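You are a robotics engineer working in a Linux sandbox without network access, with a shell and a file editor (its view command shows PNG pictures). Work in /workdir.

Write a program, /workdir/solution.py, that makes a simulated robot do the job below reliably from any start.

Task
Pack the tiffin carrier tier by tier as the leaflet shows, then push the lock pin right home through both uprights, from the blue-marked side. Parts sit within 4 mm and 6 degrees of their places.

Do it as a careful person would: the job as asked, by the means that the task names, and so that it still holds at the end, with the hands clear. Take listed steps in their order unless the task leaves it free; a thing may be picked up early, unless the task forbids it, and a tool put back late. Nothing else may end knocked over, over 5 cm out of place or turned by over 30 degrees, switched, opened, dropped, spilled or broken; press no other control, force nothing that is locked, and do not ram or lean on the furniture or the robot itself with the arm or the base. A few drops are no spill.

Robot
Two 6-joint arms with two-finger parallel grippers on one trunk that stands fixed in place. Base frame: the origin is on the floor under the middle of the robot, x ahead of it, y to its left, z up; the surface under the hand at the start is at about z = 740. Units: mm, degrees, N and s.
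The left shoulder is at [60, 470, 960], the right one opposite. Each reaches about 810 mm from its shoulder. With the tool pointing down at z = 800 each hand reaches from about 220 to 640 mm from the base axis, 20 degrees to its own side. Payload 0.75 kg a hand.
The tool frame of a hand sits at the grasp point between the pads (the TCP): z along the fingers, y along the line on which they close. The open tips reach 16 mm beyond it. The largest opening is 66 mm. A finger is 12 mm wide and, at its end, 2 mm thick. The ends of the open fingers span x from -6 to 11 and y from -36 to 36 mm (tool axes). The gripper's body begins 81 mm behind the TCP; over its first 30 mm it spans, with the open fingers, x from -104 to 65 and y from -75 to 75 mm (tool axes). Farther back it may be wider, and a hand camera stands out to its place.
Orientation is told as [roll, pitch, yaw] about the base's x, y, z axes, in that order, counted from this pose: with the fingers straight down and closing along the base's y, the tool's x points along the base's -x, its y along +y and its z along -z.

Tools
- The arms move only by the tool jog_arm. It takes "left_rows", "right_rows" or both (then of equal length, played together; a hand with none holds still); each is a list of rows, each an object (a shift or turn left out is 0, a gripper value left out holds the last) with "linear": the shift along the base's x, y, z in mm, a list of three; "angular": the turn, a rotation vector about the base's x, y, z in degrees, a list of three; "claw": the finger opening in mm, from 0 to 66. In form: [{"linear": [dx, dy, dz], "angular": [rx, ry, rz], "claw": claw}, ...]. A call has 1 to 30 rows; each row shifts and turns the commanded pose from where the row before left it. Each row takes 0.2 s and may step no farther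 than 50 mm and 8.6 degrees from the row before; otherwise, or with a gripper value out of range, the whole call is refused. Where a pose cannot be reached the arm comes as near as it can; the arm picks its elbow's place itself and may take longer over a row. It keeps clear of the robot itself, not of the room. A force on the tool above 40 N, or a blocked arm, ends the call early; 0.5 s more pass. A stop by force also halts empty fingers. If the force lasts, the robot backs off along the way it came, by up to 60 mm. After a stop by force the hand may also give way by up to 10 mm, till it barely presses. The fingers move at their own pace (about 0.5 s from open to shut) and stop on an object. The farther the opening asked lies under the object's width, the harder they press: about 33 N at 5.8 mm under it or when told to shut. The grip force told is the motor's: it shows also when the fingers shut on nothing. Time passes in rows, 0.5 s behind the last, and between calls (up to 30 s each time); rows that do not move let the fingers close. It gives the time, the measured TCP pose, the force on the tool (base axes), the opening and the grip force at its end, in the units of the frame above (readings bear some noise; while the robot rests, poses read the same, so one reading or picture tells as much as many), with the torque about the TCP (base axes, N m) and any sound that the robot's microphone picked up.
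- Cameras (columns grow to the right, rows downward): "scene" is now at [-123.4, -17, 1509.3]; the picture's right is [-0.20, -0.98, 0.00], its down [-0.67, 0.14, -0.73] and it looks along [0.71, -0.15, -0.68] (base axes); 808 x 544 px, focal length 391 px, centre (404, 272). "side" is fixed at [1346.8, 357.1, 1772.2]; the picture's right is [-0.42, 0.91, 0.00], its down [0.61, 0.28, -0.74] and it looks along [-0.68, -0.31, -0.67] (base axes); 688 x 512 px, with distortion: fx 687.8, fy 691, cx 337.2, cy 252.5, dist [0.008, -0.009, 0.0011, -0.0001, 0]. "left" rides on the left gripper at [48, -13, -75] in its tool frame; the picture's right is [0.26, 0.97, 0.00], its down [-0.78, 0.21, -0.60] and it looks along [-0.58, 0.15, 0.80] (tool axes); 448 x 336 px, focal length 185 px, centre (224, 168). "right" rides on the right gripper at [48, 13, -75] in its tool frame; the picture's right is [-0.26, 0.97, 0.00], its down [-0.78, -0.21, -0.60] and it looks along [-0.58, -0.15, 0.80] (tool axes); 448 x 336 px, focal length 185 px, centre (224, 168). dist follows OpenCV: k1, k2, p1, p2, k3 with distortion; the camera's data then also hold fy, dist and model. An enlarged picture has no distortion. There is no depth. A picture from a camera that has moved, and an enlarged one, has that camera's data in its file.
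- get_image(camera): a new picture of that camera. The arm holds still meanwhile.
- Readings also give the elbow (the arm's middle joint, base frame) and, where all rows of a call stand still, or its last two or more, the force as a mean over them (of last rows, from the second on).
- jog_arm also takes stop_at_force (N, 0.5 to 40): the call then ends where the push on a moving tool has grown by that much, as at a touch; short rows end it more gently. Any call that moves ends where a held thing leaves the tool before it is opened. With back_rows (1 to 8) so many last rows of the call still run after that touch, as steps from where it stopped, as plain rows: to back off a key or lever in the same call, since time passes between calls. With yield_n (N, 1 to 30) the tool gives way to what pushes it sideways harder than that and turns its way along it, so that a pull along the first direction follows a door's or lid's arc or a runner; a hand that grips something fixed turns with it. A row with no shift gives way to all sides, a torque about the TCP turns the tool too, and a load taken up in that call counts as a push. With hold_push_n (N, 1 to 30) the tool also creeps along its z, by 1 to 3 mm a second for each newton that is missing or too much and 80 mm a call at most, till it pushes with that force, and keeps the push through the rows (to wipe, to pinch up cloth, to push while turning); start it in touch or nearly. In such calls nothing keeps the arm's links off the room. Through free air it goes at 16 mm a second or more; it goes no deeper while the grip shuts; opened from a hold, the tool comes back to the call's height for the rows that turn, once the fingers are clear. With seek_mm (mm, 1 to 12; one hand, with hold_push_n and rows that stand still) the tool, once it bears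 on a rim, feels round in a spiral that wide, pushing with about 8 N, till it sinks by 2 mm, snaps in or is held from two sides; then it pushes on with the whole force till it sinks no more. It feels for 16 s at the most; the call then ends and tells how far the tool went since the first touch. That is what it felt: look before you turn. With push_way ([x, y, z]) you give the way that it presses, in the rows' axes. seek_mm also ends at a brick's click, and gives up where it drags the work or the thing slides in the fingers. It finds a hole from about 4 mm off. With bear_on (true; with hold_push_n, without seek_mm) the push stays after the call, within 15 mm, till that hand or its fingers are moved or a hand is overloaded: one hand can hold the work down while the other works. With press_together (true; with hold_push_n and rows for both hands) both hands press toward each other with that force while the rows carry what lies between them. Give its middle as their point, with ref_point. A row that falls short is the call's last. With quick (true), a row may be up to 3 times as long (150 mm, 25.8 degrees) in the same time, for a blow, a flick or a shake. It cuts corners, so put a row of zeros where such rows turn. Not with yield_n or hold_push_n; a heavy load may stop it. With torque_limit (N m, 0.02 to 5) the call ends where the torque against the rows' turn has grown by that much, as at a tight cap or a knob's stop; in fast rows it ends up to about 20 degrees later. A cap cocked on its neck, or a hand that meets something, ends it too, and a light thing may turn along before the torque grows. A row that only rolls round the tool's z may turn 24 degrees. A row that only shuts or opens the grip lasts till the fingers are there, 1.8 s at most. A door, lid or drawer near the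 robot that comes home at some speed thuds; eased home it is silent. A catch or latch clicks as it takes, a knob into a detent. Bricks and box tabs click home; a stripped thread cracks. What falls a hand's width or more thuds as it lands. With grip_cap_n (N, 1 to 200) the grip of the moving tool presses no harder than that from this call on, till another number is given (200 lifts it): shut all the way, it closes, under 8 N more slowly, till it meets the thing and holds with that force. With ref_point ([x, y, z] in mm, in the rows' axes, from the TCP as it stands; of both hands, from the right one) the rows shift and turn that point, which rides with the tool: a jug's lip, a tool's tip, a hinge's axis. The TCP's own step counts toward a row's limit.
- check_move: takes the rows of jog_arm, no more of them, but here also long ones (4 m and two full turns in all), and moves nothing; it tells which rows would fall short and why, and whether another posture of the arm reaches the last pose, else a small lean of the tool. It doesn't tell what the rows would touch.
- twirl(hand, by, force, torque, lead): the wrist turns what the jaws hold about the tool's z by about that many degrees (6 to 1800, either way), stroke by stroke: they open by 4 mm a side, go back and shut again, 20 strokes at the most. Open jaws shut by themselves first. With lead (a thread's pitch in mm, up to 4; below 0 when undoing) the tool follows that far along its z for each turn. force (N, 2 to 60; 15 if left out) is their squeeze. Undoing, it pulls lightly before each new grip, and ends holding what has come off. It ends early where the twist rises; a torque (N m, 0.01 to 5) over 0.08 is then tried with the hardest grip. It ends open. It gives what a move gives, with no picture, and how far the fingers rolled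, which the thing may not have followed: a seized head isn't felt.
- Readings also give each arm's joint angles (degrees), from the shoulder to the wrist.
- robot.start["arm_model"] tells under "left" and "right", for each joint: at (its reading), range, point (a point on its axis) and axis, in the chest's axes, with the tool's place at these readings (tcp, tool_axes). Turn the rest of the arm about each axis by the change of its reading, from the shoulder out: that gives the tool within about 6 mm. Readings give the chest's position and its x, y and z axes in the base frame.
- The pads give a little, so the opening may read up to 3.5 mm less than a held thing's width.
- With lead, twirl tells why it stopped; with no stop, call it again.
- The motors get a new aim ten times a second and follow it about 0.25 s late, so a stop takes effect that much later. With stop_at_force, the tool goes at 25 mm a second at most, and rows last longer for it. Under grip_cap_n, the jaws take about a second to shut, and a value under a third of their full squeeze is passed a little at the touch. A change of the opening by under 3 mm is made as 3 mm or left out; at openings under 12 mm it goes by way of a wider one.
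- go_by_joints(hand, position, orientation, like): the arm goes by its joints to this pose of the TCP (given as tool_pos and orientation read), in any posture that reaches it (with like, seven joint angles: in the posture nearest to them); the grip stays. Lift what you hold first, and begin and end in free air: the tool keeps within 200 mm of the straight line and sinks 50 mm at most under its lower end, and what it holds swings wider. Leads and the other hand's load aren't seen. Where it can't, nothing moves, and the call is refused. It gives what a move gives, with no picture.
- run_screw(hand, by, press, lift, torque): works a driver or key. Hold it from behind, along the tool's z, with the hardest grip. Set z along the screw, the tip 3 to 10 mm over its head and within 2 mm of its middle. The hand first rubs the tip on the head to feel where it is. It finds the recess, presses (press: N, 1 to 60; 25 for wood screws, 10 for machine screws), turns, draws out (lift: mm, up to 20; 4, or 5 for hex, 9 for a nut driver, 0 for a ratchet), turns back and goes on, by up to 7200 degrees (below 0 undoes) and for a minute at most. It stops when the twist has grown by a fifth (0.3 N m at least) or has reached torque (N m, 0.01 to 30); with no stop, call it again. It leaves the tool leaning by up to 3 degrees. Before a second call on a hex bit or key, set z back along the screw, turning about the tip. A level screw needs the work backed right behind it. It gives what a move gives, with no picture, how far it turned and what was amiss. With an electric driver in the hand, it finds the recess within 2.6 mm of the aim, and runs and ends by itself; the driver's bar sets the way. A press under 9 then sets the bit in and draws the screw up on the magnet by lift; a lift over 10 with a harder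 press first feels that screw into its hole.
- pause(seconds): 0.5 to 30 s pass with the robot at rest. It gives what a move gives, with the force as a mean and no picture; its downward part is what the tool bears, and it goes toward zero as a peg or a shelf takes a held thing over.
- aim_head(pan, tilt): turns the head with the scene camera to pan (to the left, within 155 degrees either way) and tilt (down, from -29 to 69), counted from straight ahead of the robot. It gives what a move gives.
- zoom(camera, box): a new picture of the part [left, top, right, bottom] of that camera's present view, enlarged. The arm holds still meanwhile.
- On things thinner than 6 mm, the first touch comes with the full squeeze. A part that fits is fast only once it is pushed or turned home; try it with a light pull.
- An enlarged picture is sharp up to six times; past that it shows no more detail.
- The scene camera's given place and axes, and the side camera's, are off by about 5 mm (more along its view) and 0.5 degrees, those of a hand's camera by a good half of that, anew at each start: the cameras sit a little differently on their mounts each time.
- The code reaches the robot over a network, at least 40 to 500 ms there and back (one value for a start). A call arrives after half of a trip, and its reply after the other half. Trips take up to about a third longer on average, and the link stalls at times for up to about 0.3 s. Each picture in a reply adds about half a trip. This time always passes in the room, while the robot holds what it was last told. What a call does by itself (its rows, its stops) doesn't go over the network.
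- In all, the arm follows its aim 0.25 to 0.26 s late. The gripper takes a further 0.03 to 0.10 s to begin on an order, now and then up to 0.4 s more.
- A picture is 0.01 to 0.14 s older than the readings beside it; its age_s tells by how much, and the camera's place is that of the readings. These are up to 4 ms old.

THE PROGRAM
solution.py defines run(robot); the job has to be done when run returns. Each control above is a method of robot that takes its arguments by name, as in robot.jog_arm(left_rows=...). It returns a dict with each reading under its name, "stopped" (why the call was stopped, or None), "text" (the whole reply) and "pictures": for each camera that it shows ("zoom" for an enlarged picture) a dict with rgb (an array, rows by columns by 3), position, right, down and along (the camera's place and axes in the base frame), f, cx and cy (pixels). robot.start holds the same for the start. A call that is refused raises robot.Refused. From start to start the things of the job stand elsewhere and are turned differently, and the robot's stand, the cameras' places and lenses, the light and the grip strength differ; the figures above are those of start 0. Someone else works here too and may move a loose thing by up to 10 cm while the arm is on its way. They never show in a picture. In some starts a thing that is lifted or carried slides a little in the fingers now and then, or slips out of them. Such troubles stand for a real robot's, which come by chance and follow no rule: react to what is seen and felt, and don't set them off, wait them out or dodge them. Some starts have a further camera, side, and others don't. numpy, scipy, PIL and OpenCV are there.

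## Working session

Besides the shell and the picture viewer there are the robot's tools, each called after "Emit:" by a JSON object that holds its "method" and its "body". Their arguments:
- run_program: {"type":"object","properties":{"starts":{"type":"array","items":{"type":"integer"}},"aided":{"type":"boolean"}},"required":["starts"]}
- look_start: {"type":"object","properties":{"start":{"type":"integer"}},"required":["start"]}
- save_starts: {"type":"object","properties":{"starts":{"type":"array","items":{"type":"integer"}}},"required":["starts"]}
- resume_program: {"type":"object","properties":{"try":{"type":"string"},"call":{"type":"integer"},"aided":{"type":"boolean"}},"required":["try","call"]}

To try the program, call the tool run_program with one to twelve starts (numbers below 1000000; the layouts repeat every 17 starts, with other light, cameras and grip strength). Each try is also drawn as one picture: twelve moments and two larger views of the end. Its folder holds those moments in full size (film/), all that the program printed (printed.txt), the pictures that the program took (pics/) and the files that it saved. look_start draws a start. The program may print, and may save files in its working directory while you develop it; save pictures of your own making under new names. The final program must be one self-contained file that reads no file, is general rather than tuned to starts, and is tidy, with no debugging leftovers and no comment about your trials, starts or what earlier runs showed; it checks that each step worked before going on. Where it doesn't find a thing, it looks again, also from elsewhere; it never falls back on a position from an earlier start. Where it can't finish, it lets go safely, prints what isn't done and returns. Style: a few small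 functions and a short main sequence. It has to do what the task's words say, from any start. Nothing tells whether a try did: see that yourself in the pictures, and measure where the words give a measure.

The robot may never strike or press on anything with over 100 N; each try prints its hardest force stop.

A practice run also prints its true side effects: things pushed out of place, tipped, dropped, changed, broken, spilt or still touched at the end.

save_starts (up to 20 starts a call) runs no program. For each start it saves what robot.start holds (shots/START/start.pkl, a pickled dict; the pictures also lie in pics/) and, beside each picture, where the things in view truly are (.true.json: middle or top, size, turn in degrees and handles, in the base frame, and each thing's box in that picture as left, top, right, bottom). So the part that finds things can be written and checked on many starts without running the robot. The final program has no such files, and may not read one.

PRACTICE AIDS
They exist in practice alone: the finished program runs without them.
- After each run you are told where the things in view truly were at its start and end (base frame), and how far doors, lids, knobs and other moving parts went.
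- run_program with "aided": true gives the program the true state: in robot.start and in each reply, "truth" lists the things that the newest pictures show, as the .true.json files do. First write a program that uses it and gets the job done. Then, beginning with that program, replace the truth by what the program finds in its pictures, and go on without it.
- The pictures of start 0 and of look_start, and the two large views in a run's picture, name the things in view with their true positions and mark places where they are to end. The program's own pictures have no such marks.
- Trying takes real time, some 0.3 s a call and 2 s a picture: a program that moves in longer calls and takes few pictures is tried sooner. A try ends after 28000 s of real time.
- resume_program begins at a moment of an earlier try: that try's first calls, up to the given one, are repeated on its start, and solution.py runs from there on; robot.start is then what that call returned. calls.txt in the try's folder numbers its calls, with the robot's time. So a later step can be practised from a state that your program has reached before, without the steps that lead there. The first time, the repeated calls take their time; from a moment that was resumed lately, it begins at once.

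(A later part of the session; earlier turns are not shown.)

```bash
cd /workdir && cat src/b_vision.py
```

```text
# --------------------------------------------------------------------- vision

Fit = namedtuple('Fit', 'pose score count weight pull')
CHANNELS = np.float32([[1 / 3, 1 / 3, 1 / 3], [0.9, -0.9, 0], [0.45, 0.45, -0.9]]).T
RANDOM = np.random.default_rng(0)
SWEEP_CELL = 4.0
FAIR_FIT, GOOD_FIT, SURE_FIT = 0.46, 0.56, 0.68


def camera_pose(data):
    left, _, right = np.linalg.svd(np.c_[data['right'], data['down'], data['along']])
    out = pose(*data['position'])
    out[:3, :3] = left @ right
    return out


class Picture:
    """A picture with its contrast-normalised gradients. Points are given in the camera's frame."""

    def __init__(self, data):
        self.rgb = np.asarray(data['rgb'], np.float32)
        self.focal, self.centre = data['f'], np.array([data['cx'], data['cy']])
        self.size = np.array(self.rgb.shape[1::-1])
        image = cv2.GaussianBlur(self.rgb, (0, 0), 1.0) @ CHANNELS
        level = 8 * (cv2.GaussianBlur(image[..., 0], (0, 0), 5) + 0.3 * image[..., 0].mean() + 1)[..., None]
        self.gradient = cv2.Sobel(image, -1, 1, 0) / level, cv2.Sobel(image, -1, 0, 1) / level
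        self.pyramid = []

    def project(self, points):
        return points[..., :2] / np.maximum(points[..., 2:], 1) * self.focal + self.centre

    def sample(self, image, points):
        """An image of this picture's size, read where the points show; zero outside."""
        return cv2.remap(image, (self.project(points) - 0.5).astype(np.float32), None, cv2.INTER_LINEAR)

    def outline(self, shape, frame):
        image = np.zeros(self.rgb.shape[:2], np.uint8)
        for block in shape.blocks:
            pixels = np.clip(self.project(apply(frame, block)), -9000, 9000).astype(np.int32)
            cv2.fillConvexPoly(image, cv2.convexHull(pixels), 1)
        return image

    def across(self, frame, points, tangents):
        """The pixels of edge samples and the edge normals there."""
        pixels = self.project(apply(frame, points))
        along = self.project(apply(frame, points + 0.1 * tangents)) - pixels
        return pixels, along[..., ::-1] * (-1, 1) / (norm(along, axis=-1, keepdims=True) + 1e-9)

    def edge_map(self, level):
        """Edge evidence in eight directions, at the size halved so many times."""
        if not self.pyramid:
            angles = np.arange(8, dtype=np.float32) * np.pi / 8
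            slopes = np.dstack([norm(self.gradient[0] * np.cos(a) + self.gradient[1] * np.sin(a), axis=2)
                                for a in angles])
            top = slopes.max(2, keepdims=True)
            sharp = np.maximum(top - 0.9 * cv2.GaussianBlur(top, (0, 0), 2)[..., None], 0)
            evidence = (slopes / (top + 1e-6)) ** 8 * sharp ** 2 / (sharp ** 2 + 0.008 ** 2)
            for _ in range(5):
                near, far = (cv2.GaussianBlur(evidence, (0, 0), blur) for blur in (1.2, 4))
                self.pyramid.append(near - 0.6 * far)
                evidence = cv2.pyrDown(evidence)
        return self.pyramid[level]

    def evidence(self, pixels, normals, level, reach=0):
        """How well a set of samples lies on edges; with a reach, for each shift by up to so many cells."""
        edges = self.edge_map(level)
        column, row = np.moveaxis(np.clip(pixels / 2 ** level, 0, np.array(edges.shape[1::-1]) - 1).astype(int), -1, 0)
        direction = np.round(np.arctan2(normals[..., 1], normals[..., 0]) * 8 / np.pi).astype(int) % 8
        if not reach:
            return edges[row, column, direction].mean(-1)
        padded = np.pad(np.moveaxis(edges, 2, 0), ((0, 0), (reach, reach), (reach, reach)))
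        return sliding_window_view(padded, (2 * reach + 1,) * 2, (1, 2))[direction, row, column].mean(-3)

    def nearest_edges(self, pixels, normals, reach):
        """How far along each normal an edge lies, and how well it agrees (0 to 1)."""
        steps = np.arange(-int(2.5 * reach + 2), int(2.5 * reach + 2) + 1)
        slope = 0
        for aside in (-2, 0, 2):
            row = pixels + aside * normals[:, ::-1] * (1, -1) - 0.5
            grid = (row[:, None] + steps[:, None] * normals[:, None]).astype(np.float32)
            for gradient, part in zip(self.gradient, normals.T):
                slope = slope + cv2.remap(gradient, grid, None, cv2.INTER_LINEAR) * part[:, None, None] / 3
        slope = norm(slope, axis=2)
        before, here, after = slope[:, :-2], slope[:, 1:-1], slope[:, 2:]
        offset = steps[1:-1] + np.clip(0.5 * (before - after) / (before - 2 * here + after - 1e-9), -0.5, 0.5)
        weight = (here >= before) * (here > after) * here ** 2 / (here ** 2 + 0.02 ** 2)
        weight *= np.exp(-0.5 * (offset / reach) ** 2)
        best = np.arange(len(pixels)), weight.argmax(1)
        return offset[best], weight[best]


def visible(picture, shape, frame, blockers):
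    """The samples of a shape that show in the picture; blockers are pairs of shape and pose."""
    points = shape.edges(position(inv(frame)))
    seen = apply(frame, points)
    pixels = picture.project(seen)
    shown = np.flatnonzero((seen[:, 2] > 15) & (pixels > 3).all(1) & (pixels < picture.size - 3).all(1))
    for blocker, place in blockers:
        rays = seen[shown] / norm(seen[shown], axis=1, keepdims=True)
        if (norm(np.cross(rays, position(place)), axis=1) < blocker.size).any():
            shown = shown[~blocker.hides(apply(inv(place), seen[shown]), position(inv(place)))]
    return points[shown], shape.tangents[shown]


def search(picture, points, tangents, start, spread):
    """Cross-entropy search, coarse to fine, for the pose at which the samples lie on edges."""
    root = np.linalg.cholesky(spread)
    some = RANDOM.permutation(len(points))[:160]
    points, tangents = points[some], tangents[some]
    moved = picture.project(apply(start @ poses(root.T), points)) - picture.project(apply(start, points))
    coarsest = int(np.clip(np.log2(np.sqrt((moved ** 2).sum((0, 2)).mean()) / 3.5), 0, 4))
    mean, cov = np.zeros(6), np.eye(6)
    for level in np.repeat(np.arange(coarsest, -1, -1), 3):
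        normals = picture.across(start @ pose(*root @ mean), points, tangents)[1]
        tries = RANDOM.multivariate_normal(mean, cov, 600)
        score = picture.evidence(picture.project(apply(start @ poses(tries @ root.T), points)), normals, level)
        best = tries[np.argsort(0.005 * abs(score.max()) * (tries ** 2).sum(1) - score)[:30]]
        mean, cov = best.mean(0), 1.6 * np.cov(best.T) + 0.05 * cov
    return start @ pose(*root @ mean)


def sweep(picture, kind, camera, place, blockers):
    """The likeliest poses of a part within 30 mm of a place: three level ones, then five tilted ones."""
    shape, middle = kind.shape, apply(inv(camera), place[None])[0]
    level = int(np.clip(np.log2(SWEEP_CELL * picture.focal / middle[2]), 0, 4))
    cell = 2 ** level * middle[2] / picture.focal
    reach, step = int(30 / cell) + 1, min(8, np.degrees(9 / shape.size))
    tilts = poses([(0, 0, 0, x * step, y * step, 0) for x, y in product(range(-3, 4), repeat=2) if x * x + y * y < 11])
    votes, frames = [], []
    for angle in np.arange(0, kind.turn, np.degrees(9 / shape.radius)):
        start = inv(camera) @ pose(*place, rz=angle)
        points, tangents = visible(picture, shape, start, blockers + [(shape, start)])
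        some = RANDOM.permutation(len(points))[:120]
        if len(some) >= 25:
            maps = picture.evidence(*picture.across(start @ tilts, points[some], tangents[some]), level, reach)
            for tilt, shifts in zip(tilts, maps):
                row, column = np.unravel_index(shifts.argmax(), shifts.shape)
                shifted = camera @ pose(cell * (column - reach), cell * (row - reach)) @ start @ tilt
                votes.append(shifts.max())
                frames.append(slid_to(shifted, camera, place[2]))
    ranked = [frames[i] for i in np.argsort(votes)[::-1]]
    return (distinct((frame for frame in ranked if lean(frame) < 1), 3, shape)
            + distinct((frame for frame in ranked if lean(frame) > 1), 5, shape))


def distinct(frames, count, shape):
    """So many of the first poses that put the shape in clearly different places."""
    chosen = []
    for frame in frames:
        if all(norm(apply(frame - other, shape.corners), axis=1).max() > 0.3 * shape.size for other in chosen):
            chosen.append(frame)
        if len(chosen) == count:
            break
    return chosen


def spin(picture, points, tangents, start, reach):
    """The pose turned about its own z, within reach, so that most samples lie on edges."""
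    frames = start @ poses(np.arange(-reach, reach, 0.7)[:, None] * np.eye(6)[5])
    return frames[picture.evidence(*picture.across(frames, points, tangents), 1).argmax()]


def refine(picture, points, tangents, frame, start, spread):
    """Gauss-Newton steps on the distances to the nearest edges. The worst confirmed shift or turn weighs in the score."""
    for reach in (3, 2.5, 2, 1.5, 1.5, 1.5):
        pixels, normals = picture.across(frame, points, tangents)
        offset, weight = picture.nearest_edges(pixels, normals, reach)
        nudged = picture.project(apply(frame @ poses(0.01 * np.eye(6)), points))
        slope = ((nudged - pixels) * normals).sum(2) / 0.01
        scale = picture.focal / apply(frame, points)[:, 2]
        trust = weight * min(0.2, 30 / len(points)) / (0.5 ** 2 + (0.15 * scale) ** 2)
        score = (weight.mean() + min(np.average(weight, weights=row ** 2 + 1e-3) for row in slope)) / 2
        fit = Fit(frame, score, len(points), slope * trust @ slope.T, slope * trust @ offset)
        frame = frame @ pose(*solve(fit.weight + inv(spread), fit.pull - solve(spread, twist(start, frame))))
    return fit


def fit_floor(frame):
    """The spread that is left in the best of fits: most along the line of sight, where only size tells."""
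    sight = np.r_[0.01 * position(inv(frame)), 0, 0, 0]
    return np.diag(np.square(np.repeat((0.25, 0.15), 3))) + np.outer(sight, sight)


def fit_shape(picture, shape, start, spread, blockers, solid=True):
    """The best of the fits from the expected pose, from a search around it and from a sweep of the heading."""
    def samples(frame):
        return visible(picture, shape, frame, blockers + [(shape, frame)] * solid)

    def better(fit, frame):
        shown = samples(frame)
        other = refine(picture, *shown, frame, start, spread) if len(shown[0]) >= 25 else fit
        return other if other.score > fit.score else fit

    best = better(Fit(start, 0, 0, None, None), start)
    if best.count and (best.score < SURE_FIT or np.trace(spread - fit_floor(start)) > 12):
        best = better(best, search(picture, *samples(start), start, spread))
    if best.count and spread[5, 5] > 9 and len(samples(best.pose)[0]):
        best = better(best, spin(picture, *samples(best.pose), best.pose, 3 * np.sqrt(spread[5, 5])))
    return best


class TableView:
    """A picture as the table would look from straight above, with the outlines of some known parts."""

    PITCH = 3.0
    GRID = np.dstack(np.meshgrid(np.arange(190, 961, PITCH), np.arange(-690, 691, PITCH), indexing='ij'))

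    def __init__(self, picture, camera, parts):
        self.picture, self.camera = picture, camera
        self.outlines = {part: picture.outline(part.shape, inv(camera) @ part.pose()) for part in parts}
        colours = self.sample(picture.rgb, 0)[(abs(self.GRID - (490, 0)) < (200, 500)).all(2)]
        colours = np.log(colours[colours.any(1)] + 8)
        warm_first = np.argsort(colours[:, 2] - colours[:, 0])
        self.wood = np.median(colours[warm_first[len(colours) // 7:len(colours) // 2]], axis=0)

    def sample(self, image, height):
        points = np.dstack([self.GRID, np.full(self.GRID.shape[:2], TABLE + height)])
        return self.picture.sample(image, apply(inv(self.camera), points))

    def covered(self, parts, height=0, margin=9):
        image = sum((self.outlines.get(part, 0) for part in parts), np.zeros(self.picture.rgb.shape[:2], np.uint8))
        return cv2.dilate(self.sample(image, height), np.ones((2 * int(margin / self.PITCH) + 1,) * 2)) > 0

    def colours(self, height):
        red, green, blue = np.moveaxis(np.log(self.sample(self.picture.rgb, height) + 8) - self.wood, 2, 0)
        return np.dstack([(red + green + blue) / 3, red - green, blue - green])

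    def blobs(self, kind, raised):
        """Points on patches of the kind's colour and size, outside the known parts, the likeliest first."""
        radius, height = kind.blob[0], kind.blob[1] + raised
        slack = COLOUR_SLACK.get(kind.colour, (0.6, 0.2, 0.25))
        like = np.exp(-0.5 * (((self.colours(height) - kind.colour) / slack) ** 2).sum(2))
        like *= ~self.covered(self.outlines, height, margin=3)
        near, far = (cv2.GaussianBlur(like, (0, 0), share * radius / self.PITCH) for share in (0.7, 1.3))
        score = near - far
        peaks = (score == cv2.dilate(score, np.ones((7, 7)))) & (score > 0.015) & (self.GRID[..., 0] < 800)
        for place in self.GRID[peaks][np.argsort(-score[peaks])]:
            for _ in range(3):
                weight = (like > 0.3) * (norm(self.GRID - place, axis=2) < 1.5 * radius) + 1e-9 * near
                place = np.average(self.GRID, axis=(0, 1), weights=weight)
            yield np.r_[place, TABLE + height]

    def tones(self):
        """Brightness, red over green and blue over red on the table's plane."""
        light, red, blue = np.moveaxis(cv2.medianBlur(self.colours(0).astype(np.float32), 3), 2, 0)
        return light, red, blue - red

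    def cells(self, points):
        index = np.round((points[..., :2] - self.GRID[0, 0]) / self.PITCH).astype(int)
        return tuple(np.moveaxis(np.clip(index, 0, np.array(self.GRID.shape[:2]) - 1), -1, 0))

    def room(self, lifted, points):
        """For each grid point, how far the bare table reaches around it, without the lifted parts and up to the points."""
        light, red, cool = self.tones()
        bare = (light > -0.85) & (abs(red) < 0.25) & (cool > -0.43) & (cool < 0.32 + 0.3 * np.maximum(light, 0))
        bare &= cv2.morphologyEx(light, cv2.MORPH_GRADIENT, np.ones((3, 3))) < 0.3
        bare = cv2.medianBlur((bare | self.covered(lifted)).astype(np.uint8), 3)
        taken = np.zeros_like(bare)
        taken[self.cells(points)] = taken[[0, -1]] = taken[:, [0, -1]] = 1
        bare[cv2.dilate(taken, np.ones((5, 5))) > 0] = 0
        return cv2.distanceTransform(bare, cv2.DIST_L2, 5) * self.PITCH

    def basket(self):
        """Points on a box around the teal cloth, big enough for the basket that it lies in."""
        _, red, blue = np.moveaxis(self.colours(70), 2, 0)
        teal = cv2.morphologyEx(np.uint8((red < -0.55) & (blue > 0.25)), cv2.MORPH_OPEN, np.ones((9, 9)))
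        cloth = self.GRID[(teal > 0) & ~self.covered(self.outlines, 70)]
        if len(cloth) < 400:
            return np.zeros((0, 3))
        low, high = np.percentile(cloth, (1, 99), axis=0) + [(-60, -45), (60, 45)]
        return np.array(list(product(*np.linspace(low, high, 16).T, TABLE + np.array([40, 75, 110]))))

    def leaflet(self):
        """Points on a wall along the foot of the tall white things at the back."""
        light, _, cool = self.tones()
        white = np.uint8((light > -0.2) & (cool > 0.28) & (self.GRID[..., 0] > 640) & ~self.covered(self.outlines))
        for operation, size in ((cv2.MORPH_CLOSE, (3, 31)), (cv2.MORPH_OPEN, (15, 15))):
            white = cv2.morphologyEx(white, operation, np.ones(size))
        labels = cv2.connectedComponents(white)[1]
        tall = (np.isin(labels, labels[-30:]) & (labels > 0)).astype(np.uint8)
        foot = self.GRID[tall > cv2.erode(tall, np.ones((3, 3)))][::4]
        return np.array([(*place, TABLE + z) for place in foot for z in range(20, 261, 30)]).reshape(-1, 3)


# ----------------------------------------------------------------- estimation

class Belief:
    """A Kalman filter over small corrections, six numbers to a key."""

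    def __init__(self):
        self.slots, self.mean, self.cov = {}, np.zeros(0), np.zeros((0, 0))

    def __getitem__(self, key):
        return self.mean[self.slots[key]]

    def reset(self, key, spread):
        if key not in self.slots:
            self.slots[key] = slice(len(self.mean), len(self.mean) + 6)
            self.mean, self.cov = np.pad(self.mean, (0, 6)), np.pad(self.cov, (0, 6))
        self.drift(key, spread, keep=0)

    def drift(self, key, spread, keep=1.0):
        slot = self.slots[key]
        self.mean[slot] *= keep
        self.cov[slot] *= keep
        self.cov[:, slot] *= keep
        self.cov[slot, slot] += np.diag(np.square(spread))

    def slope(self, predict, keys):
        """How the predicted pose changes with each number of the state."""
        middle, slope = predict(), np.zeros((6, len(self.mean)))
        for key in set(keys):
            for i in range(self.slots[key].start, self.slots[key].stop):
                self.mean[i] += 0.01
                slope[:, i] = twist(middle, predict()) / 0.01
                self.mean[i] -= 0.01
        return slope

    def spread(self, predict, keys):
        slope = self.slope(predict, keys)
        return slope @ self.cov @ slope.T

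    def update(self, predict, keys, fit):
        """Take in a fit of the predicted pose."""
        damping = inv(np.eye(6) + fit.weight @ fit_floor(fit.pose))
        weight, pull = damping @ fit.weight, damping @ fit.pull
        prior = self.mean.copy()
        for _ in range(2):
            slope = self.slope(predict, keys)
            gain = self.cov @ slope.T @ inv(np.eye(6) + weight @ slope @ self.cov @ slope.T)
            miss = slope @ (self.mean - prior) - twist(fit.pose, predict())
            self.mean = prior + gain @ (weight @ miss + pull)
        self.cov = self.cov - gain @ weight @ slope @ self.cov
        self.cov = (self.cov + self.cov.T) / 2


class Part:
    """A part that lies loose (no holder), is in a hand, or is packed on another part."""

    def __init__(self, kind, belief):
        self.kind, self.shape, self.belief = kind, kind.shape, belief
        self.holder, self.anchor, self.known, self.moves = None, np.eye(4), False, 0

    def set(self, frame, spread, holder=None):
        self.holder, self.known = holder, True
        self.anchor = inv(holder.pose()) @ frame if holder else frame
        self.belief.reset(self, spread * self.kind.freedom)

    def lose(self):
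        self.holder, self.known = None, False

    def loosen(self, shift, turn):
        self.belief.drift(self, np.repeat((shift, turn), 3) * self.freedom())

    def root(self):
        """The part that this one is packed into in the end, or itself."""
        return self.holder.root() if isinstance(self.holder, Part) else self

    def freedom(self):
        """A frame that stands flat on the table stays so, with all that is packed into it."""
        root = self.root()
        return self.kind.freedom * (FLAT if root.kind is FRAME and not root.holder and lean(root.pose()) < 2 else ANY)

    def pose(self):
        frame = self.anchor @ pose(*self.belief[self])
        return self.holder.pose() @ frame if self.holder else frame

    def keys(self):
        return [self] + (self.holder.keys() if self.holder else [])
```

```bash
cd /workdir && cat src/c_arm.py; cat dev/hook.py; cat build.sh; cat dev/sum.py
```

```text
# ----------------------------------------------------------- arms and cameras

UPPER_ARM, FOREARM, WRIST = np.array([59.55, 0, 300]), 300.0, 199.7
FRICTION, FRICTION_PER_SAG = np.array([0.33, 0.42, 0.36, 0.15, 0.15, 0.35]), np.array([0, 0.28, 0.18, 0, 0, 0])
FLEX = np.array([1.2, 1.2, 1.2, 0.3, 0.3, 0.3])


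def links(shoulder, joints):
    """The frames of the upper arm, forearm and wrist, and of the tool."""
    upper = pose(*shoulder, rz=joints[0]) @ pose(ry=joints[1])
    fore = upper @ pose(*UPPER_ARM, ry=joints[2] - 90)
    wrist = fore @ pose(FOREARM, rx=joints[3]) @ pose(ry=joints[4])
    return upper, fore, wrist, wrist @ pose(rx=joints[5]) @ pose(WRIST, ry=90)


def joints_for(shoulder, tools):
    """The joint angles for one tool pose or many; not a number where out of reach."""
    x, y, z = np.moveaxis(tools[..., :3, 3] - WRIST * tools[..., :3, 2] - shoulder, -1, 0)
    upper = norm(UPPER_ARM)
    with np.errstate(invalid='ignore'):
        bend = np.arccos((x * x + y * y + z * z - upper ** 2 - FOREARM ** 2) / (2 * upper * FOREARM))
    rise = np.arctan2(z, np.hypot(x, y)) + np.arctan2(FOREARM * np.sin(bend), upper + FOREARM * np.cos(bend))
    swing, pitch, kink = np.arctan2(y, x), bend - rise, np.arctan2(UPPER_ARM[0], UPPER_ARM[2])
    fore = Rotation.from_euler('ZY', np.nan_to_num(np.stack([swing, pitch], -1)).reshape(-1, 2)).as_matrix()
    hand = np.swapaxes(fore.reshape(tools[..., :3, :3].shape), -1, -2) @ tools[..., :3, :3]
    return np.degrees(np.stack([swing, np.pi / 2 - kink - rise, bend + kink,
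                                np.arctan2(hand[..., 1, 2], -hand[..., 2, 2]),
                                np.arccos(np.clip(hand[..., 0, 2], -1, 1)),
                                np.arctan2(hand[..., 0, 1], -hand[..., 0, 0])], -1))


def strain(joints, reserve=1.0):
    """How awkward a posture is; infinite near the joints' limits, a stretched elbow or a straight wrist."""
    low = np.array([-120, -80, 20, -110, 12, -173]) + reserve * np.array([0, 0, 14, 20, 10, 8])
    high = np.array([120, 69, 160, 110, 124, 173]) - reserve * np.array([0, 4, 10, 20, 6, 8])
    _, _, elbow, fore, _, roll = np.moveaxis(joints, -1, 0)
    cost = (np.maximum(60 - elbow, 0) / 15) ** 2 + (fore / 45) ** 2 + (roll / 160) ** 4
    return np.where(((joints > low) & (joints < high)).all(-1), cost, np.inf)


class Camera:
    """The head camera, or the one that rides on an arm."""

    def __init__(self, name, data, belief, arm=None):
        self.name, self.belief, self.arm = name, belief, arm
        self.lens = Picture(data)
        self.mount = inv(arm.reading) @ camera_pose(data) if arm else camera_pose(data)
        belief.reset(self, (2, 2, 3, 0.25, 0.25, 0.25) if arm else (4, 4, 7, 0.4, 0.4, 0.4))

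    def pose(self):
        frame = self.mount @ pose(*self.belief[self])
        return self.arm.pose() @ frame if self.arm else frame

    def keys(self):
        return [self] + (self.arm.keys() if self.arm else [])

    def zoom(self, robot, low, high):
        """An enlarged picture that covers this box of pixels as far as it is in view."""
        size = self.lens.size
        low, high = np.clip(low, 0, size), np.clip(high, 0, size)
        half = size / 2 * np.clip(((high - low) / size).max(), 1 / 6, 0.99)
        middle = np.clip((low + high) / 2, half, size - half)
        box = np.r_[middle - half, middle + half].round(2).tolist()
        return Picture(robot.zoom(camera=self.name, box=box)['pictures']['zoom'])


class Arm:
    """An arm that is aimed past its sag and friction. Its poses are true ones, as far as they are known."""

    def __init__(self, hand, robot, belief):
        self.hand, self.robot, self.belief = hand, robot, belief
        self.side = 1 if hand == 'left' else -1
        self.shoulder = np.array(robot.start['chest position']) + (60, 470 * self.side, 0)
        self.base, self.offsets, self.flex = self.keys()
        belief.reset(self.base, (4, 4, 4, 0.4, 0.4, 0.4))
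        belief.reset(self.offsets, (0.6, 0.6, 0.7, 2.2, 2.2, 2.2))
        belief.reset(self.flex, FLEX)
        self.read(robot.start)
        self.restart()
        self.camera = Camera(hand, robot.start['pictures'][hand], belief, self)
        self.calibrated, self.origin, self.friction = False, None, FRICTION

    def keys(self):
        return [(self.hand, name) for name in ('base', 'offsets', 'flex')]

    def read(self, reply):
        tool = pose(*reply[self.hand + '_tool_pos'])
        tool[:3, :3] = Rotation.from_euler('xyz', reply[self.hand + '_orientation'], degrees=True).as_matrix()
        self.reading, self.opening = tool @ DOWN, reply[self.hand + '_grip_width']
        slack = np.linspace(0, 1.5, 4)[:, None] * (self.shoulder - position(tool)) / 700
        options = joints_for(self.shoulder, poses(np.pad(slack, ((0, 0), (0, 3)))) @ self.reading)
        self.joints = options[np.isfinite(options).all(1).argmax()]

    def restart(self):
        """Take the robot's command to be the one that holds the arm where it is."""
        self.aim = links(self.shoulder, self.joints - self.sag(self.joints))[-1]
        self.way, self.trim = np.zeros(6), np.zeros(6)

    def sag(self, joints):
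        upper, fore, wrist, tool = (frame[:3, :3] for frame in links(self.shoulder, joints))
        upper_load, fore_load, tool_load = np.cross([upper @ UPPER_ARM / 300, fore[:, 0], tool[:, 2]], (0, 0, -1))
        return np.array([0, upper[:, 1] @ (0.9 * upper_load + 0.62 * fore_load + 0.2 * tool_load),
                         fore[:, 1] @ (0.55 * fore_load + 0.2 * tool_load),
                         0.5 * fore[:, 0] @ tool_load, 0.35 * wrist[:, 1] @ tool_load, 0])

    def stand(self):
        return pose(*self.shoulder) @ pose(*self.belief[self.base])

    def pose_at(self, joints):
        return self.stand() @ links(np.zeros(3), joints + self.belief[self.offsets])[-1] @ pose(*self.belief[self.flex])

    def pose(self):
        return self.pose_at(self.joints)

    def joints_at(self, tools):
        tools = inv(self.stand()) @ tools @ inv(pose(*self.belief[self.flex]))
        return joints_for(np.zeros(3), tools) - self.belief[self.offsets]

    def strain(self, tools, reserve=1.0):
        return strain(self.joints_at(tools), reserve)

    def within_reach(self, tool, reserve):
        """The tool pose, leaned towards the shoulder as far as need be."""
        x, y, _ = self.shoulder - position(tool)
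        leans = poses(np.arange(40)[:, None] * np.array([0, 0, 0, -y, x, 0]) / np.hypot(x, y))
        leaned = pose(*position(tool)) @ leans @ pose(*-position(tool)) @ tool
        return leaned[np.isfinite(self.strain(leaned, reserve)).argmax()]

    def fingers(self):
        return hand_shape(round(self.opening), True)

    def shapes(self):
        """The gripper and the forearm, each with its pose."""
        return [(hand_shape(round(self.opening)), self.pose()), (forearm_shape(), links(self.shoulder, self.joints)[1])]

    def send(self, rows):
        for first in range(0, len(rows), 30):
            reply = self.robot.jog_arm(**{self.hand + '_rows': rows[first:first + 30]})
            self.read(reply)
            if reply['stopped'] or 'short by' in reply['text']:
                self.read(self.robot.pause(seconds=0.5))
                self.restart()
                raise Trouble('the %s arm was stopped: %s' % (self.hand, reply['stopped'] or 'out of reach'))

    def follow(self, path, free=True):
        """Go through these postures, one to a row. In free air, learn from what is missed."""
        rows, last, start = [], self.joints, self.joints
        for joints in path:
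            moved = abs(joints - last) > 0.06
            self.way, last = np.where(moved, np.sign(joints - last), self.way), np.where(moved, joints, last)
            sag = self.sag(joints)
            drag = self.way * (self.friction + FRICTION_PER_SAG * abs(sag))
            aim = links(self.shoulder, joints - sag + drag + self.trim)[-1]
            step = (twist(self.aim, aim).reshape(2, 3) @ self.aim[:3, :3].T)
            count = int(max(norm(step, axis=1) / (48, 8.3))) + 1
            rows += [{'linear': (step[0] / count).tolist(), 'angular': (step[1] / count).tolist()}] * count
            self.aim = aim
        self.send(rows + [{}, {}])
        missed, short = free * (path[-1] - self.joints), len(path) < 8
        self.trim = np.clip(self.trim + (0.4 if short else 0.6) * missed, -2, 2)
        self.friction = np.clip(self.friction + 0.1 * short * missed * self.way, 0, 1.5)
        keep = np.exp(-norm(self.joints - start) / 60)
        self.belief.drift(self.flex, FLEX * np.sqrt(1 - keep ** 2), keep)

    def move(self, goal, step=10, free=True):
        """Take the tool straight to a pose; it leans where it could not get there otherwise."""
        path = self.joints_at(np.array([self.within_reach(tool, 0.2) for tool in between(self.pose(), goal, step)]))
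        if np.isinf(strain(path[-1], reserve=0)) or not np.isfinite(path).all():
            raise Trouble('the %s arm cannot reach that far' % self.hand)
        self.follow(path, free)

    def miss(self, goal, points=np.zeros((1, 3)), way=np.zeros(3)):
        """How far these points of the tool frame are from their goal; along the way it counts little."""
        gaps = apply(self.pose(), points) - apply(goal, points)
        return norm(gaps - 0.65 * np.outer(gaps @ way, way), axis=1).max()

    def settle(self, goal, tolerance, points=np.zeros((1, 3)), way=np.zeros(3)):
        for _ in range(4):
            if self.miss(goal, points, way) > tolerance:
                self.move(goal, step=8)

    def claw(self, opening):
        self.send([{'claw': float(opening)}, {}, {}])


def joint_path(start, end):
    """Postures a row apart, slowing down towards the end."""
    count = int(1.4 * (abs(end - start) / (3.5, 3, 4, 6, 6, 7)).max()) + 1
    return end + (start - end) * np.linspace(1, 0, count + 1)[1:, None] ** 1.4


# ---- development logging
import time as _time, traceback as _tb, pickle as _pk, builtins as _bi
np.set_printoptions(precision=1,suppress=True,linewidth=220)
_L=open('log.txt','w'); _S=dict(n=0,truth={},pic=None,t=0,data=None,cell=None,fits=[],draw=[])
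def _log(*a): _bi.print('%3d %4.0f'%(_S['n'],_S['t']),*a,file=_L,flush=True)
def print(*a): _log('PRINT',*a); _bi.print(_S['n'],*a)
_N={'frame':'tiffin frame','lid':'tiffin lid'}
def _true(part):
    T=part.pose(); k=part.kind; c=T@np.r_[{'frame':(0,0,89.5),'lid':(0,0,13),'rice box':(0,3.1,17),'curry box':(0,3.1,17),'chutney pot':(0,0,17),'lock pin':(78,0,0)}.get(k.name,(0,0,24)),1]
    ts=_S['truth'].get(_N.get(k.name,k.name))
    if not ts: return 'at %s h%.0f l%.0f'%(position(T),heading(T),lean(T))
    t=min(ts,key=lambda t:norm(t['centre']-c[:3])); m=180 if 'tier' in k.name else 360
    return 'err %s h%.1f l%.1f/%d'%(c[:3]-t['centre'],((heading(T)-t['yaw']+m/2)%m-m/2)*(k.turn>1),lean(T),t['tilt'])
def _flush():
    if _S['data'] is None: return
    im=_S['data']['rgb'].astype(float); im=np.ascontiguousarray((np.clip(im/max(np.percentile(im,98),1),0,1)**.8*255).astype(np.uint8))
    if _S['draw']:
        for u,ok in _S['draw']:
            for p in u-.5: cv2.circle(im,tuple(int(v) for v in np.round(p*16)),14,(255,0,255) if ok else (0,255,255),-1,cv2.LINE_AA,4)
        cv2.putText(im,str(_S['pic']),(4,18),0,.6,(255,255,0),2); cv2.imwrite('o%04d.jpg'%_S['pic'],im[...,::-1],[1,80])
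    _S['draw']=[]; _S['data']=None
class _Robot:
    def __init__(s,r): s.r=r; s.start=r.start; s.Refused=r.Refused
    def __getattr__(s,name):
        def f(**k):
            r=getattr(s.r,name)(**k); _S['n']+=1; _S['t']=r.get('t',_S['t'])
            if r.get('truth'):
                d={}
                for t in r['truth']: d.setdefault(t['name'],[]).append(t)
                _S['truth'].update(d)
            if r['pictures'] and name in('zoom','get_image'):
                _flush(); _S['data']=list(r['pictures'].values())[0]; _S['pic']=_S['n']
            if name=='jog_arm':
                ex=[l for l in r['text'].split('\n') if not l.startswith(('left_','right_','chest','head','t:','left j','right j','taken'))]
                if ex: _log('TEXT',ex)
                h='left' if 'left_rows' in k else 'right'; _S['F']=r[h+'_force']
            return r
        return f
def _wrap(obj,name,before=None,after=None):
    f=obj[name] if isinstance(obj,dict) else getattr(obj,name)
    def g(*a,**k):
        if before: before(*a,**k)
        r=f(*a,**k)
        if after: after(r,*a,**k)
        return r
    obj.__setitem__(name,g) if isinstance(obj,dict) else setattr(obj,name,g)
_G=globals()
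_fs=fit_shape
def fit_shape(picture,shape,start,spread,blockers,solid=True):
    r=_fs(picture,shape,start,spread,blockers,solid)
    _S['fits'].append((r,picture,shape,start,spread,blockers,solid)); return r
def _show(tag,ok,part=None,camera=None):
    F=_S['fits']; _S['fits']=[]
    if not F: return
    r,pic,shape,start,spread,blockers,solid=max(F,key=lambda f:f[0].score)
    P,_=visible(pic,shape,r.pose,blockers+[(shape,r.pose)]*solid); _S['draw'].append((pic.project(apply(r.pose,P)),ok))
    _log('  ',tag,ok,'sc',' '.join('%.2f'%x for x in sorted([f[0].score for f in F])[::-1][:3]),'n',r.count,'d',twist(start,r.pose),_true(part) if part else '')
    names={id(k.shape):k.name for k in KINDS}
    _REC.append(dict(pic=_S['pic'],tag=tag,ok=ok,kind=names.get(id(shape)),start=start,spread=spread,pose=r.pose,score=r.score,blockers=[(names.get(id(s)) or s.tag,T) for s,T in blockers],truth=dict(_S['truth']),cam=camera.pose() if camera else None,f=pic.focal,c=pic.centre))
_REC=[]
_hs=hand_shape
def hand_shape(o,f=False):
    s=_hs(o,f); s.tag=(o,f); return s
forearm_shape().tag='forearm'
def lean(frame): return np.degrees(np.arccos(np.clip(frame[2, 2], -1, 1)))
def _dump(cell,name):
    st=dict(stock=[(p.known,p.known and p.pose(),p.holder and (p.holder.hand if isinstance(p.holder,Arm) else cell.stock.index(p.holder)),p.moves) for p in cell.stock],fences=cell.fences,
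        arms=[(a.joints,a.opening,[cell.belief[k].copy() for k in a.keys()]) for a in cell.arms],view=cell.view and (cell.view.picture.rgb.astype(np.uint8),cell.view.picture.focal,cell.view.picture.centre,cell.view.camera,{cell.stock.index(p):np.packbits(o) for p,o in cell.view.outlines.items()}))
    _pk.dump(st,open(name,'wb'))
_wrap(Cell,'measure',after=lambda r,s,c,p,part:_show('%s/%s'%(c.name,part.kind.name),r,part,c))
_wrap(Cell,'find',after=lambda r,s,c,part,places:_show('find %s %s %s x%d'%(c.name,part.kind.name,places[0],len(places)),bool(r),part if r else None,c))
_wrap(Cell,'calibrate',after=lambda r,s,arm:_show('fingers',arm.calibrated))
_wrap(Cell,'__init__',after=lambda r,s,robot:_S.update(cell=s))
_wrap(Cell,'survey',after=lambda r,s:(_log('SURVEY missing',[p.kind.name for p in s.stock if not p.known],'fences',len(s.fences)),_dump(s,'cell%04d.pkl'%_S['n'])))
_wrap(Arm,'follow',after=lambda r,s,path,free=True:_log(' move',s.hand,len(path),'to',position(s.pose()),'miss',position(s.pose())-position(s.pose_at(path[-1])),twist(s.pose_at(path[-1]),s.pose())[3:],'q',s.joints.round(),'F',_S['F'],'o',s.opening))
_SERVO=[]
_wrap(Arm,'follow',before=lambda s,path,free=True:_S.update(b=dict(j0=s.joints.copy(),way0=s.way.copy(),trim0=s.trim.copy())),after=lambda r,s,path,free=True:_SERVO.append(dict(_S['b'],n=_S['n'],hand=s.hand,path=np.array(path),free=free,j1=s.joints.copy(),way1=s.way.copy(),aim=joints_for(s.shoulder,s.aim),held=(_S['cell'].held(s) or None) and _S['cell'].held(s).kind.name,F=_S['F'])))
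_wrap(Arm,'claw',after=lambda r,s,o:_log(' claw',o,s.opening))
def _pl(p): return p and ('%.1f'%p.cost,p.part.kind.name,p.arm.hand,'lean %.0f'%(180-lean(p.grip)),position(p.part.pose()),position(seat_pose(p.seat,p.part)),'%.0f'%heading(seat_pose(p.seat,p.part)),'in' if p.seat.holder else 'table %.1f'%p.seat.cost)
_wrap(_G,'choose',after=lambda p,cell,parts,seats,*a,**k:_log('  choose',parts[0].kind.name,len(seats),_pl(p),k or ''))
_wrap(_G,'next_plan',before=lambda *a:_S.update(c0=_time.process_time()),after=lambda p,cell,kind:(_log('PLAN',_pl(p),'cpu %.0f'%(_time.process_time()-_S['c0'])),(not p or p.cost>5) and _dump(cell,'cell%04d.pkl'%_S['n'])))
_wrap(_G,'tightness',after=lambda r,*a:_log('  tight %.0f'%r))
_wrap(_G,'seated',after=lambda r,part,seat,**k:_log('SEATED' if k['sideways']<6 else 'seated',part.kind.name,r,twist(seat_pose(seat,part),part.pose()),'TRUE',[(t['centre'],t['yaw'],t['tilt'],t['foot_top_z']) for n in ('tiffin frame',_N.get(part.kind.name,part.kind.name)) for t in _S['truth'].get(n,[]) if norm(t['centre'][:2]-position(part.pose())[:2])<90]))
for _n in('pick','put_in','set_down','let_go','regroup','park','line_up','unload','search_for'): _wrap(_G,_n,before=lambda *a,_n=_n,**k:_log(_n.upper(),*[x.kind.name if isinstance(x,Part) else x for x in a if isinstance(x,(Part,int,float))]))
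_run=run
def run(robot):
    t0=_time.time(); c0=_time.process_time()
    try: _run(_Robot(robot))
    except BaseException:
        _log(_tb.format_exc()); _bi.print(_tb.format_exc()[-120:])
    _flush(); _pk.dump(_REC,open('rec.pkl','wb')); _pk.dump(_SERVO,open('servo.pkl','wb')); _log('END real %.0f cpu %.0f'%(_time.time()-t0,_time.process_time()-c0))
#!/bin/sh
cd /workdir; cat src/[a-e]_*.py > core.py
if [ "$1" = final ]; then cp core.py solution.py; else cat core.py dev/hook.py $1 > solution.py; fi
python3 -m py_compile solution.py && wc -l core.py
import sys,glob,re
for d in sorted(glob.glob('/workdir/runs/%s_*'%sys.argv[1]),key=lambda d:int(d.split('start')[1])):
    try: L=open(d+'/log.txt').read().split('\n')
    except Exception as e: print(d,e); continue
    print('==',d[14:],L[-2][:60])
    for l in L:
        if 'PRINT' in l or 'Error' in l or 'SEATED' in l and 'False' in l or 'TEXT' in l: print('   ',re.sub(r' TRUE.*|; the commanded.*','',l)[:150])
```

```bash
cd /workdir && python3 dev/sum.py 023; awk '$1>=420 && $1<=470' runs/023_start35/log.txt | cut -c1-200 | head -90
```

```text
== 023_start35 477  974 END real 1726 cpu 252
     26   72 PRINT Looking again: the frame is not under the hand
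    428  842 TEXT ['stopped in row 12 (right hand): the held thing left the tool
    429  843 PRINT Looking again: the right arm was stopped: stopped in row 12 (right hand): the held thing left the tool
    477  974 PRINT Giving up: a chutney pot is nowhere to be seen
    477  974 PRINT Not packed: chutney pot, red tier, curry box, lid, lock pin
== 023_start37 648 1202 END real 1984 cpu 280
    387  716 PRINT Looking again: the chutney pot is not under the hand
    405  762 PRINT Looking again: the chutney pot is not under the hand
    648 1202 PRINT The carrier is packed and locked.
== 023_start41 630 1279 END real 1955 cpu 243
    131  281 TEXT ['stopped in row 7 (right hand): the held thing left the tool
    132  282 PRINT Looking again: the right arm was stopped: stopped in row 7 (right hand): the held thing left the tool
    630 1279 PRINT The carrier is packed and locked.
== 023_start55 684 1270 END real 2006 cpu 257
    684 1270 PRINT The carrier is packed and locked.
== 023_start56 701 1320 END real 2058 cpu 269
    701 1320 PRINT The carrier is packed and locked.
== 023_start57 683 1205 END real 1952 cpu 252
    150  262 SEATED rice box False [ 3.7 -0.4  1.6  5.  -6.7  2.3]
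    150  262 PRINT Looking again: the rice box is not seated
    496  895 TEXT ['stopped in row 5 (right hand): the held thing left the tool
    497  896 PRINT Looking again: the right arm was stopped: stopped in row 5 (right hand): the held thing left the tool
    588 1048 TEXT ['stopped in row 5 (left hand): the held thing left the tool
    589 1049 PRINT Looking again: the left arm was stopped: stopped in row 5 (left hand): the held thing left the tool
    683 1205 PRINT The carrier is packed and locked.
== 023_start61 779 1502 END real 2182 cpu 299
    287  552 PRINT Looking again: the rice box is not under the hand
    512  995 SEATED chutney pot False [ 3.8 -3.2 -0.1  0.5  0.4  0.7]
    512  995 PRINT Looking again: the chutney pot is not seated
    779 1502 PRINT The carrier is packed and locked.
== 023_start63 713 1226 END real 2050 cpu 284
    713 1226 PRINT The carrier is packed and locked.
== 023_start64 677 1172 END real 2005 cpu 282
    153  268 TEXT ['stopped in row 11 (right hand): the held thing left the tool
    154  269 PRINT Looking again: the right arm was stopped: stopped in row 11 (right hand): the held thing left the tool
    318  570 PRINT Looking again: the chutney pot is not under the hand
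    382  683 TEXT ['stopped in row 5 (right hand): the held thing left the tool
    383  684 PRINT Looking again: the right arm was stopped: stopped in row 5 (right hand): the held thing left the tool
    677 1172 PRINT The carrier is packed and locked.
== 023_start65 804 1814 END real 2310 cpu 305
     30   89 PRINT Looking again: the frame is not under the hand
    175  392 PRINT Looking again: the green tier does not go home
    305  684 TEXT ['stopped in row 7 (right hand): the held thing left the tool
    306  685 PRINT Looking again: the right arm was stopped: stopped in row 7 (right hand): the held thing left the tool
    528 1220 SEATED chutney pot False [ 0.4  4.8  0.4 -0.2  0.4  0.1]
    528 1220 PRINT Looking again: the chutney pot is not seated
    624 1446 TEXT ['stopped in row 4 (right hand): the held thing left the tool
    625 1447 PRINT Looking again: the right arm was stopped: stopped in row 4 (right hand): the held thing left the tool
    804 1814 PRINT The carrier is packed and locked.
== 023_start66 640 1163 END real 1940 cpu 261
    309  569 SEATED chutney pot False [-3.1  4.  -0.  -0.3 -0.2  0.1]
    309  569 PRINT Looking again: the chutney pot is not seated
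    640 1163 PRINT The carrier is packed and locked.
420  824  move right 5 to [ 662.3 -296.6  819.2] miss [-1.2 -1.1  0.1] [ 0.2  0.5 -0.2] q [15. 53. 54.  3. 51.  1.] F [-2.7, -1.1, 1.9] o 30.4
421  824    right/chutney pot True sc 0.67 n 114 d [ 0.  -0.2  0.4  0.  -0.   0. ] err [-10.1  -2.4  -0.9] h-0.0 l21.1/21
422  827  move right 5 to [ 669.1 -292.3  787.3] miss [-0.5  0.4  2.5] [-0.1 -0.1 -0.2] q [16. 57. 52.  3. 48.  1.] F [-16.0, -5.9, 2.9] o 30.4
423  827    right/chutney pot True sc 0.61 n 108 d [-0.3  0.3 -0.   0.  -0.1 -0. ] err [-10.3  -2.3  -0.8] h-0.0 l21.0/21
424  829  move right 1 to [ 669.9 -292.7  785.4] miss [ 0.5 -0.   0.6] [-0.1 -0.1 -0.3] q [16. 58. 52.  4. 48.  1.] F [-18.1, -5.9, 3.0] o 30.4
425  831  claw 0 13.4
426  833  move right 5 to [ 672.2 -292.1  809.8] miss [ 0.8  0.3 -1.1] [ 0.   0.  -0.1] q [16. 56. 51.  3. 50.  1.] F [-1.6, -1.3, -5.0] o 13.4
427  833    right/chutney pot True sc 0.70 n 99 d [ 1.2 -0.   1.  -0.4 -0.2  0. ] err [-10.2  -2.   -0.3] h-0.0 l20.8/21
427  833   choose chutney pot 24 None 
427  833   choose chutney pot 24 ('5.8', 'chutney pot', 'left', 'lean 24', array([ 662.8, -291.1,  770.8]), array([370.2, -65.1, 793.1]), '-91', 'in') {'taking': False}
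427  833   choose chutney pot 24 ('5.9', 'chutney pot', 'right', 'lean 12', array([ 662.8, -291.1,  770.8]), array([370.2, -65.1, 793.1]), '-151', 'in') {'taking': False}
427  833   choose chutney pot 675 ('7.5', 'chutney pot', 'right', 'lean 42', array([ 662.8, -291.1,  770.8]), array([ 598., -462.,  740.]), '-90', 'table 6.0') 
427  833 PLAN ('7.5', 'chutney pot', 'right', 'lean 42', array([ 662.8, -291.1,  770.8]), array([ 598., -462.,  740.]), '-90', 'table 6.0') cpu 5
427  833 SET_DOWN chutney pot
427  833   tight 0
428  842 TEXT ['stopped in row 12 (right hand): the held thing left the tool; the commanded pose is now the measured one']
429  843 PRINT Looking again: the right arm was stopped: stopped in row 12 (right hand): the held thing left the tool; the commanded pose is now the measured one
429  843 REGROUP
429  843 UNLOAD chutney pot
429  843 PARK
429  843 PARK
429  843   tight 0
431  854  move right 43 to [ 209.7 -599.7 1088.8] miss [-0.6  0.  -1.4] [ 0.3 -0.4  0.1] q [-38. -36. 117.  -2.  88.   2.] F [5.7, -1.2, 4.9] o 0.0
432  854    scene/frame True sc 0.77 n 272 d [ 0.   0.8 -1.1  0.1 -0.  -0.1] err [-10.6  -1.3   0.5] h0.1 l0.0/0
433  854    scene/red tier True sc 0.83 n 282 d [-1.1  0.4  1.   0.1  0.1 -0. ] err [-7.  -0.9 -2.2] h-0.6 l0.1/0
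434  854    scene/lid True sc 0.86 n 163 d [-0.7 -0.2  0.7  0.  -0.2 -0. ] err [-7.4 -1.  -2.5] h0.0 l0.1/0
435  854    scene/curry box True sc 0.81 n 152 d [-1.3 -2.6  2.9 -0.1 -0.1 -0. ] err [-10.9  -1.7   0.2] h-0.3 l0.1/0
436  854    scene/curry box True sc 0.85 n 150 d [-0.9 -3.   3.3 -0.1 -0.1 -0. ] err [-10.9  -1.6   0.6] h-0.5 l0.1/0
437  854    scene/lock pin True sc 0.78 n 142 d [-0.3 -0.5 -0.8  0.  -0.1  0.1] err [-7.6 -3.1 -4.8] h-0.7 l1.0/90
439  854    find scene chutney pot [799.  -9. 745.] x1 False sc 0.50 0.50 0.50 n 120 d [  8.6   3.6   5.6  -5.2 -17.   -0. ] 
439  854 SURVEY missing ['chutney pot'] fences 1542
439  854 SEARCH_FOR
441  854    find scene chutney pot [356.2 -17.8 745. ] x3 False sc 0.87 0.87 0.86 n 86 d [ 2.6 -0.1 -3.6  0.  -0.  -0. ] 
442  854    find scene chutney pot [351.8 -57.1 745. ] x3 False sc 0.87 0.86 0.86 n 86 d [ 14.6   5.    3.1   7.8 -23.7  -0. ] 
443  854    find scene chutney pot [564.9  -0.4 745. ] x4 False sc 0.33 0.22 0.20 n 29 d [-33.6 -16.   15.6   7.   -8.9   0. ] 
443  854   tight 0
444  880  move right 22 to [ 300.1 -429.8 1026.4] miss [ 0.1  0.2 -3.6] [-0.3  0.5 -0.2] q [ 10. -20. 116.  -1.  82. -10.] F [-5.8, -2.8, -3.9] o 0.0
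446  880    find right chutney pot [366.5 -73.3 745. ] x3 False sc 0.37 0.37 0.36 n 95 d [ 3.4  8.6 -4.7 -2.9  0.2 -0. ] 
447  880    find right chutney pot [424.4 -80.8 745. ] x3 False sc 0.56 0.52 0.52 n 27 d [-1.3  0.7  1.1  2.9  0.1  0. ] 
447  880   tight 0
448  896  move right 15 to [ 448.9 -431.3 1029. ] miss [-1.1 -1.3 -1. ] [0.2 0.3 0.1] q [  7.   8.  86.  -2.  85. -14.] F [-9.7, -0.7, -4.3] o 0.0
450  896    find right chutney pot [431.7 -70.  745. ] x3 False sc 0.56 0.56 0.39 n 31 d [-0.9  0.4  1.3  3.5  1.7 -0. ] 
451  896   tight 0
452  906  move right 17 to [ 428.  -129.9 1029.4] miss [-2.   0.1 -0.6] [-0.   0.2 -0.3] q [43. 33. 48. -1. 98. 22.] F [-12.3, -12.0, -6.1] o 0.0
454  906   tight 0
455  912  move right 14 to [ 301.2 -129.3 1031.9] miss [1.2 0.7 1.9] [-0.1 -0.4 -0.1] q [55. 12. 79. -2. 87. 34.] F [8.0, 10.0, 2.4] o 0.0
457  912    find right chutney pot [350.5 -73.5 745. ] x4 False sc 0.66 0.65 0.63 n 28 d [ 0.4 -0.4 -0.3 -0.9 -0.5 -0. ] 
457  912 PARK
457  912   tight 0
459  926  move right 40 to [ 209.  -600.9 1092.6] miss [-1.  -0.9  2.6] [-0.  -0.4 -0.1] q [-39. -36. 116.  -1.  88.   1.] F [5.1, -2.7, 5.1] o 0.0
459  926   tight 0
460  932  move left 22 to [ 301.8  428.7 1028.8] miss [ 1.9 -1.3 -1.2] [-0.  -0.   0.2] q [ -9. -19. 115.   0.  85.  13.] F [-3.4, 1.6, -0.9] o 20.4
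463  932   tight 0
464  938  move left 15 to [ 449.   432.6 1028.4] miss [-0.9  2.6 -1.6] [0.1 0.2 0. ] q [-5.  8. 85.  0. 88. 17.] F [-10.5, -0.2, -4.9] o 20.4
466  938   tight 0
467  943  move left 17 to [ 430.5  129.5 1029.1] miss [ 0.5 -0.5 -0.9] [-0.1  0.3  0.1] q [-42.  34.  45.   0. 102. -19.] F [-12.7, 11.6, -6.1] o 20.4
469  943    find left chutney pot [796.9  -4.3 745. ] x2 False sc 0.52 0.52 0.52 n 119 d [15.3 -3.9 -9.7 -0.1  0.  -0. ] 
470  943    find left chutney pot [358.   0. 745.] x4 False sc 0.88 0.86 0.84 n 25 d [ 0.7 -0.8 -1.1 -7.6 -7.   0. ] 
```

```bash
cd /workdir && ls runs/023_start35/pics | sed -n '1,3p;$p'; ls runs/023_start35/pics | grep -E '^(438|440|445|449)'; ls runs/023_start35/film; ls runs | tail -14
```

```text
000_left.json
000_left.png
000_right.json
525_zoom.png
00_0s.png
01_35s.png
02_82s.png
03_138s.png
04_189s.png
05_271s.png
06_367s.png
07_498s.png
08_649s.png
09_806s.png
10_861s.png
11_974s.png
022_start43
022_start45
022_start50
023_start35
023_start37
023_start41
023_start55
023_start56
023_start57
023_start61
023_start63
023_start64
023_start65
023_start66
```

```bash
cd /workdir && ls runs/023_start35/pics | grep -E 'scene.png|right.png' | tr '\n' ' '
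```

```text
000_right.png 000_scene.png 002_scene.png 009_scene.png 054_scene.png 107_scene.png 198_scene.png 282_scene.png 486_scene.png 488_scene.png 493_right.png 497_right.png 501_right.png 505_right.png 
```

View /workdir/runs/023_start35/film/11_974s.png

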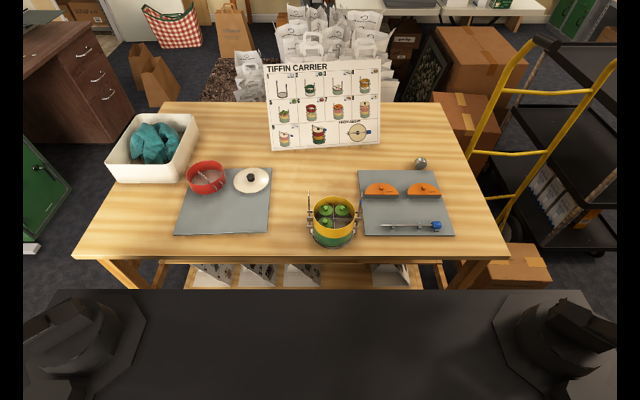

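```bash
cd /workdir && for r in 014 015 016 017 018 019 020 021 022 023; do for d in runs/${r}_*; do [ -f $d/log.txt ] || continue; n=$(grep -c "TEXT.*held thing left" $d/log.txt); e=$(grep -E "PRINT (Giving|The carrier)" $d/log.txt | head -1 | cut -c16-80); echo "${d#runs/} drops=$n $e"; done; done 2>/dev/null | awk '{print}' | cut -c1-110
```

```text
014_start0 drops=0 
014_start9 drops=0 
015_start0 drops=0 
015_start9 drops=3 
016_start0 drops=0 
016_start1 drops=0 
017_start2 drops=0 
017_start3 drops=0 
017_start4 drops=0 
017_start5 drops=0 
017_start6 drops=1 
017_start7 drops=0 
017_start8 drops=0 
017_start9 drops=0 
018_start2 drops=0 The carrier is packed and locked.
018_start7 drops=0 The carrier is packed and locked.
019_start10 drops=1 Giving up: packing the rice box did not work out
019_start11 drops=0 The carrier is packed and locked.
019_start3 drops=2 The carrier is packed and locked.
019_start4 drops=0 Giving up: a frame is nowhere to be seen
019_start5 drops=1 Giving up: packing the rice box did not work out
019_start6 drops=0 Giving up: packing the lock pin did not work out
019_start8 drops=0 The carrier is packed and locked.
019_start9 drops=0 The carrier is packed and locked.
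021_start10 drops=3 The carrier is packed and locked.
021_start12 drops=0 The carrier is packed and locked.
021_start13 drops=2 The carrier is packed and locked.
021_start14 drops=0 The carrier is packed and locked.
021_start15 drops=0 The carrier is packed and locked.
021_start4 drops=0 The carrier is packed and locked.
021_start5 drops=0 The carrier is packed and locked.
021_start6 drops=1 The carrier is packed and locked.
022_start34 drops=0 The carrier is packed and locked.
022_start35 drops=0 Giving up: packing the rice box did not work out
022_start36 drops=0 The carrier is packed and locked.
022_start37 drops=0 Giving up: packing the rice box did not work out
022_start41 drops=0 The carrier is packed and locked.
022_start42 drops=1 The carrier is packed and locked.
022_start43 drops=0 The carrier is packed and locked.
022_start45 drops=0 The carrier is packed and locked.
022_start50 drops=0 The carrier is packed and locked.
023_start35 drops=1 Giving up: a chutney pot is nowhere to be seen
023_start37 drops=0 The carrier is packed and locked.
023_start41 drops=1 The carrier is packed and locked.
023_start55 drops=0 The carrier is packed and locked.
023_start56 drops=0 The carrier is packed and locked.
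023_start57 drops=2 The carrier is packed and locked.
023_start61 drops=0 The carrier is packed and locked.
023_start63 drops=0 The carrier is packed and locked.
023_start64 drops=2 The carrier is packed and locked.
023_start65 drops=2 The carrier is packed and locked.
023_start66 drops=0 The carrier is packed and locked.
```

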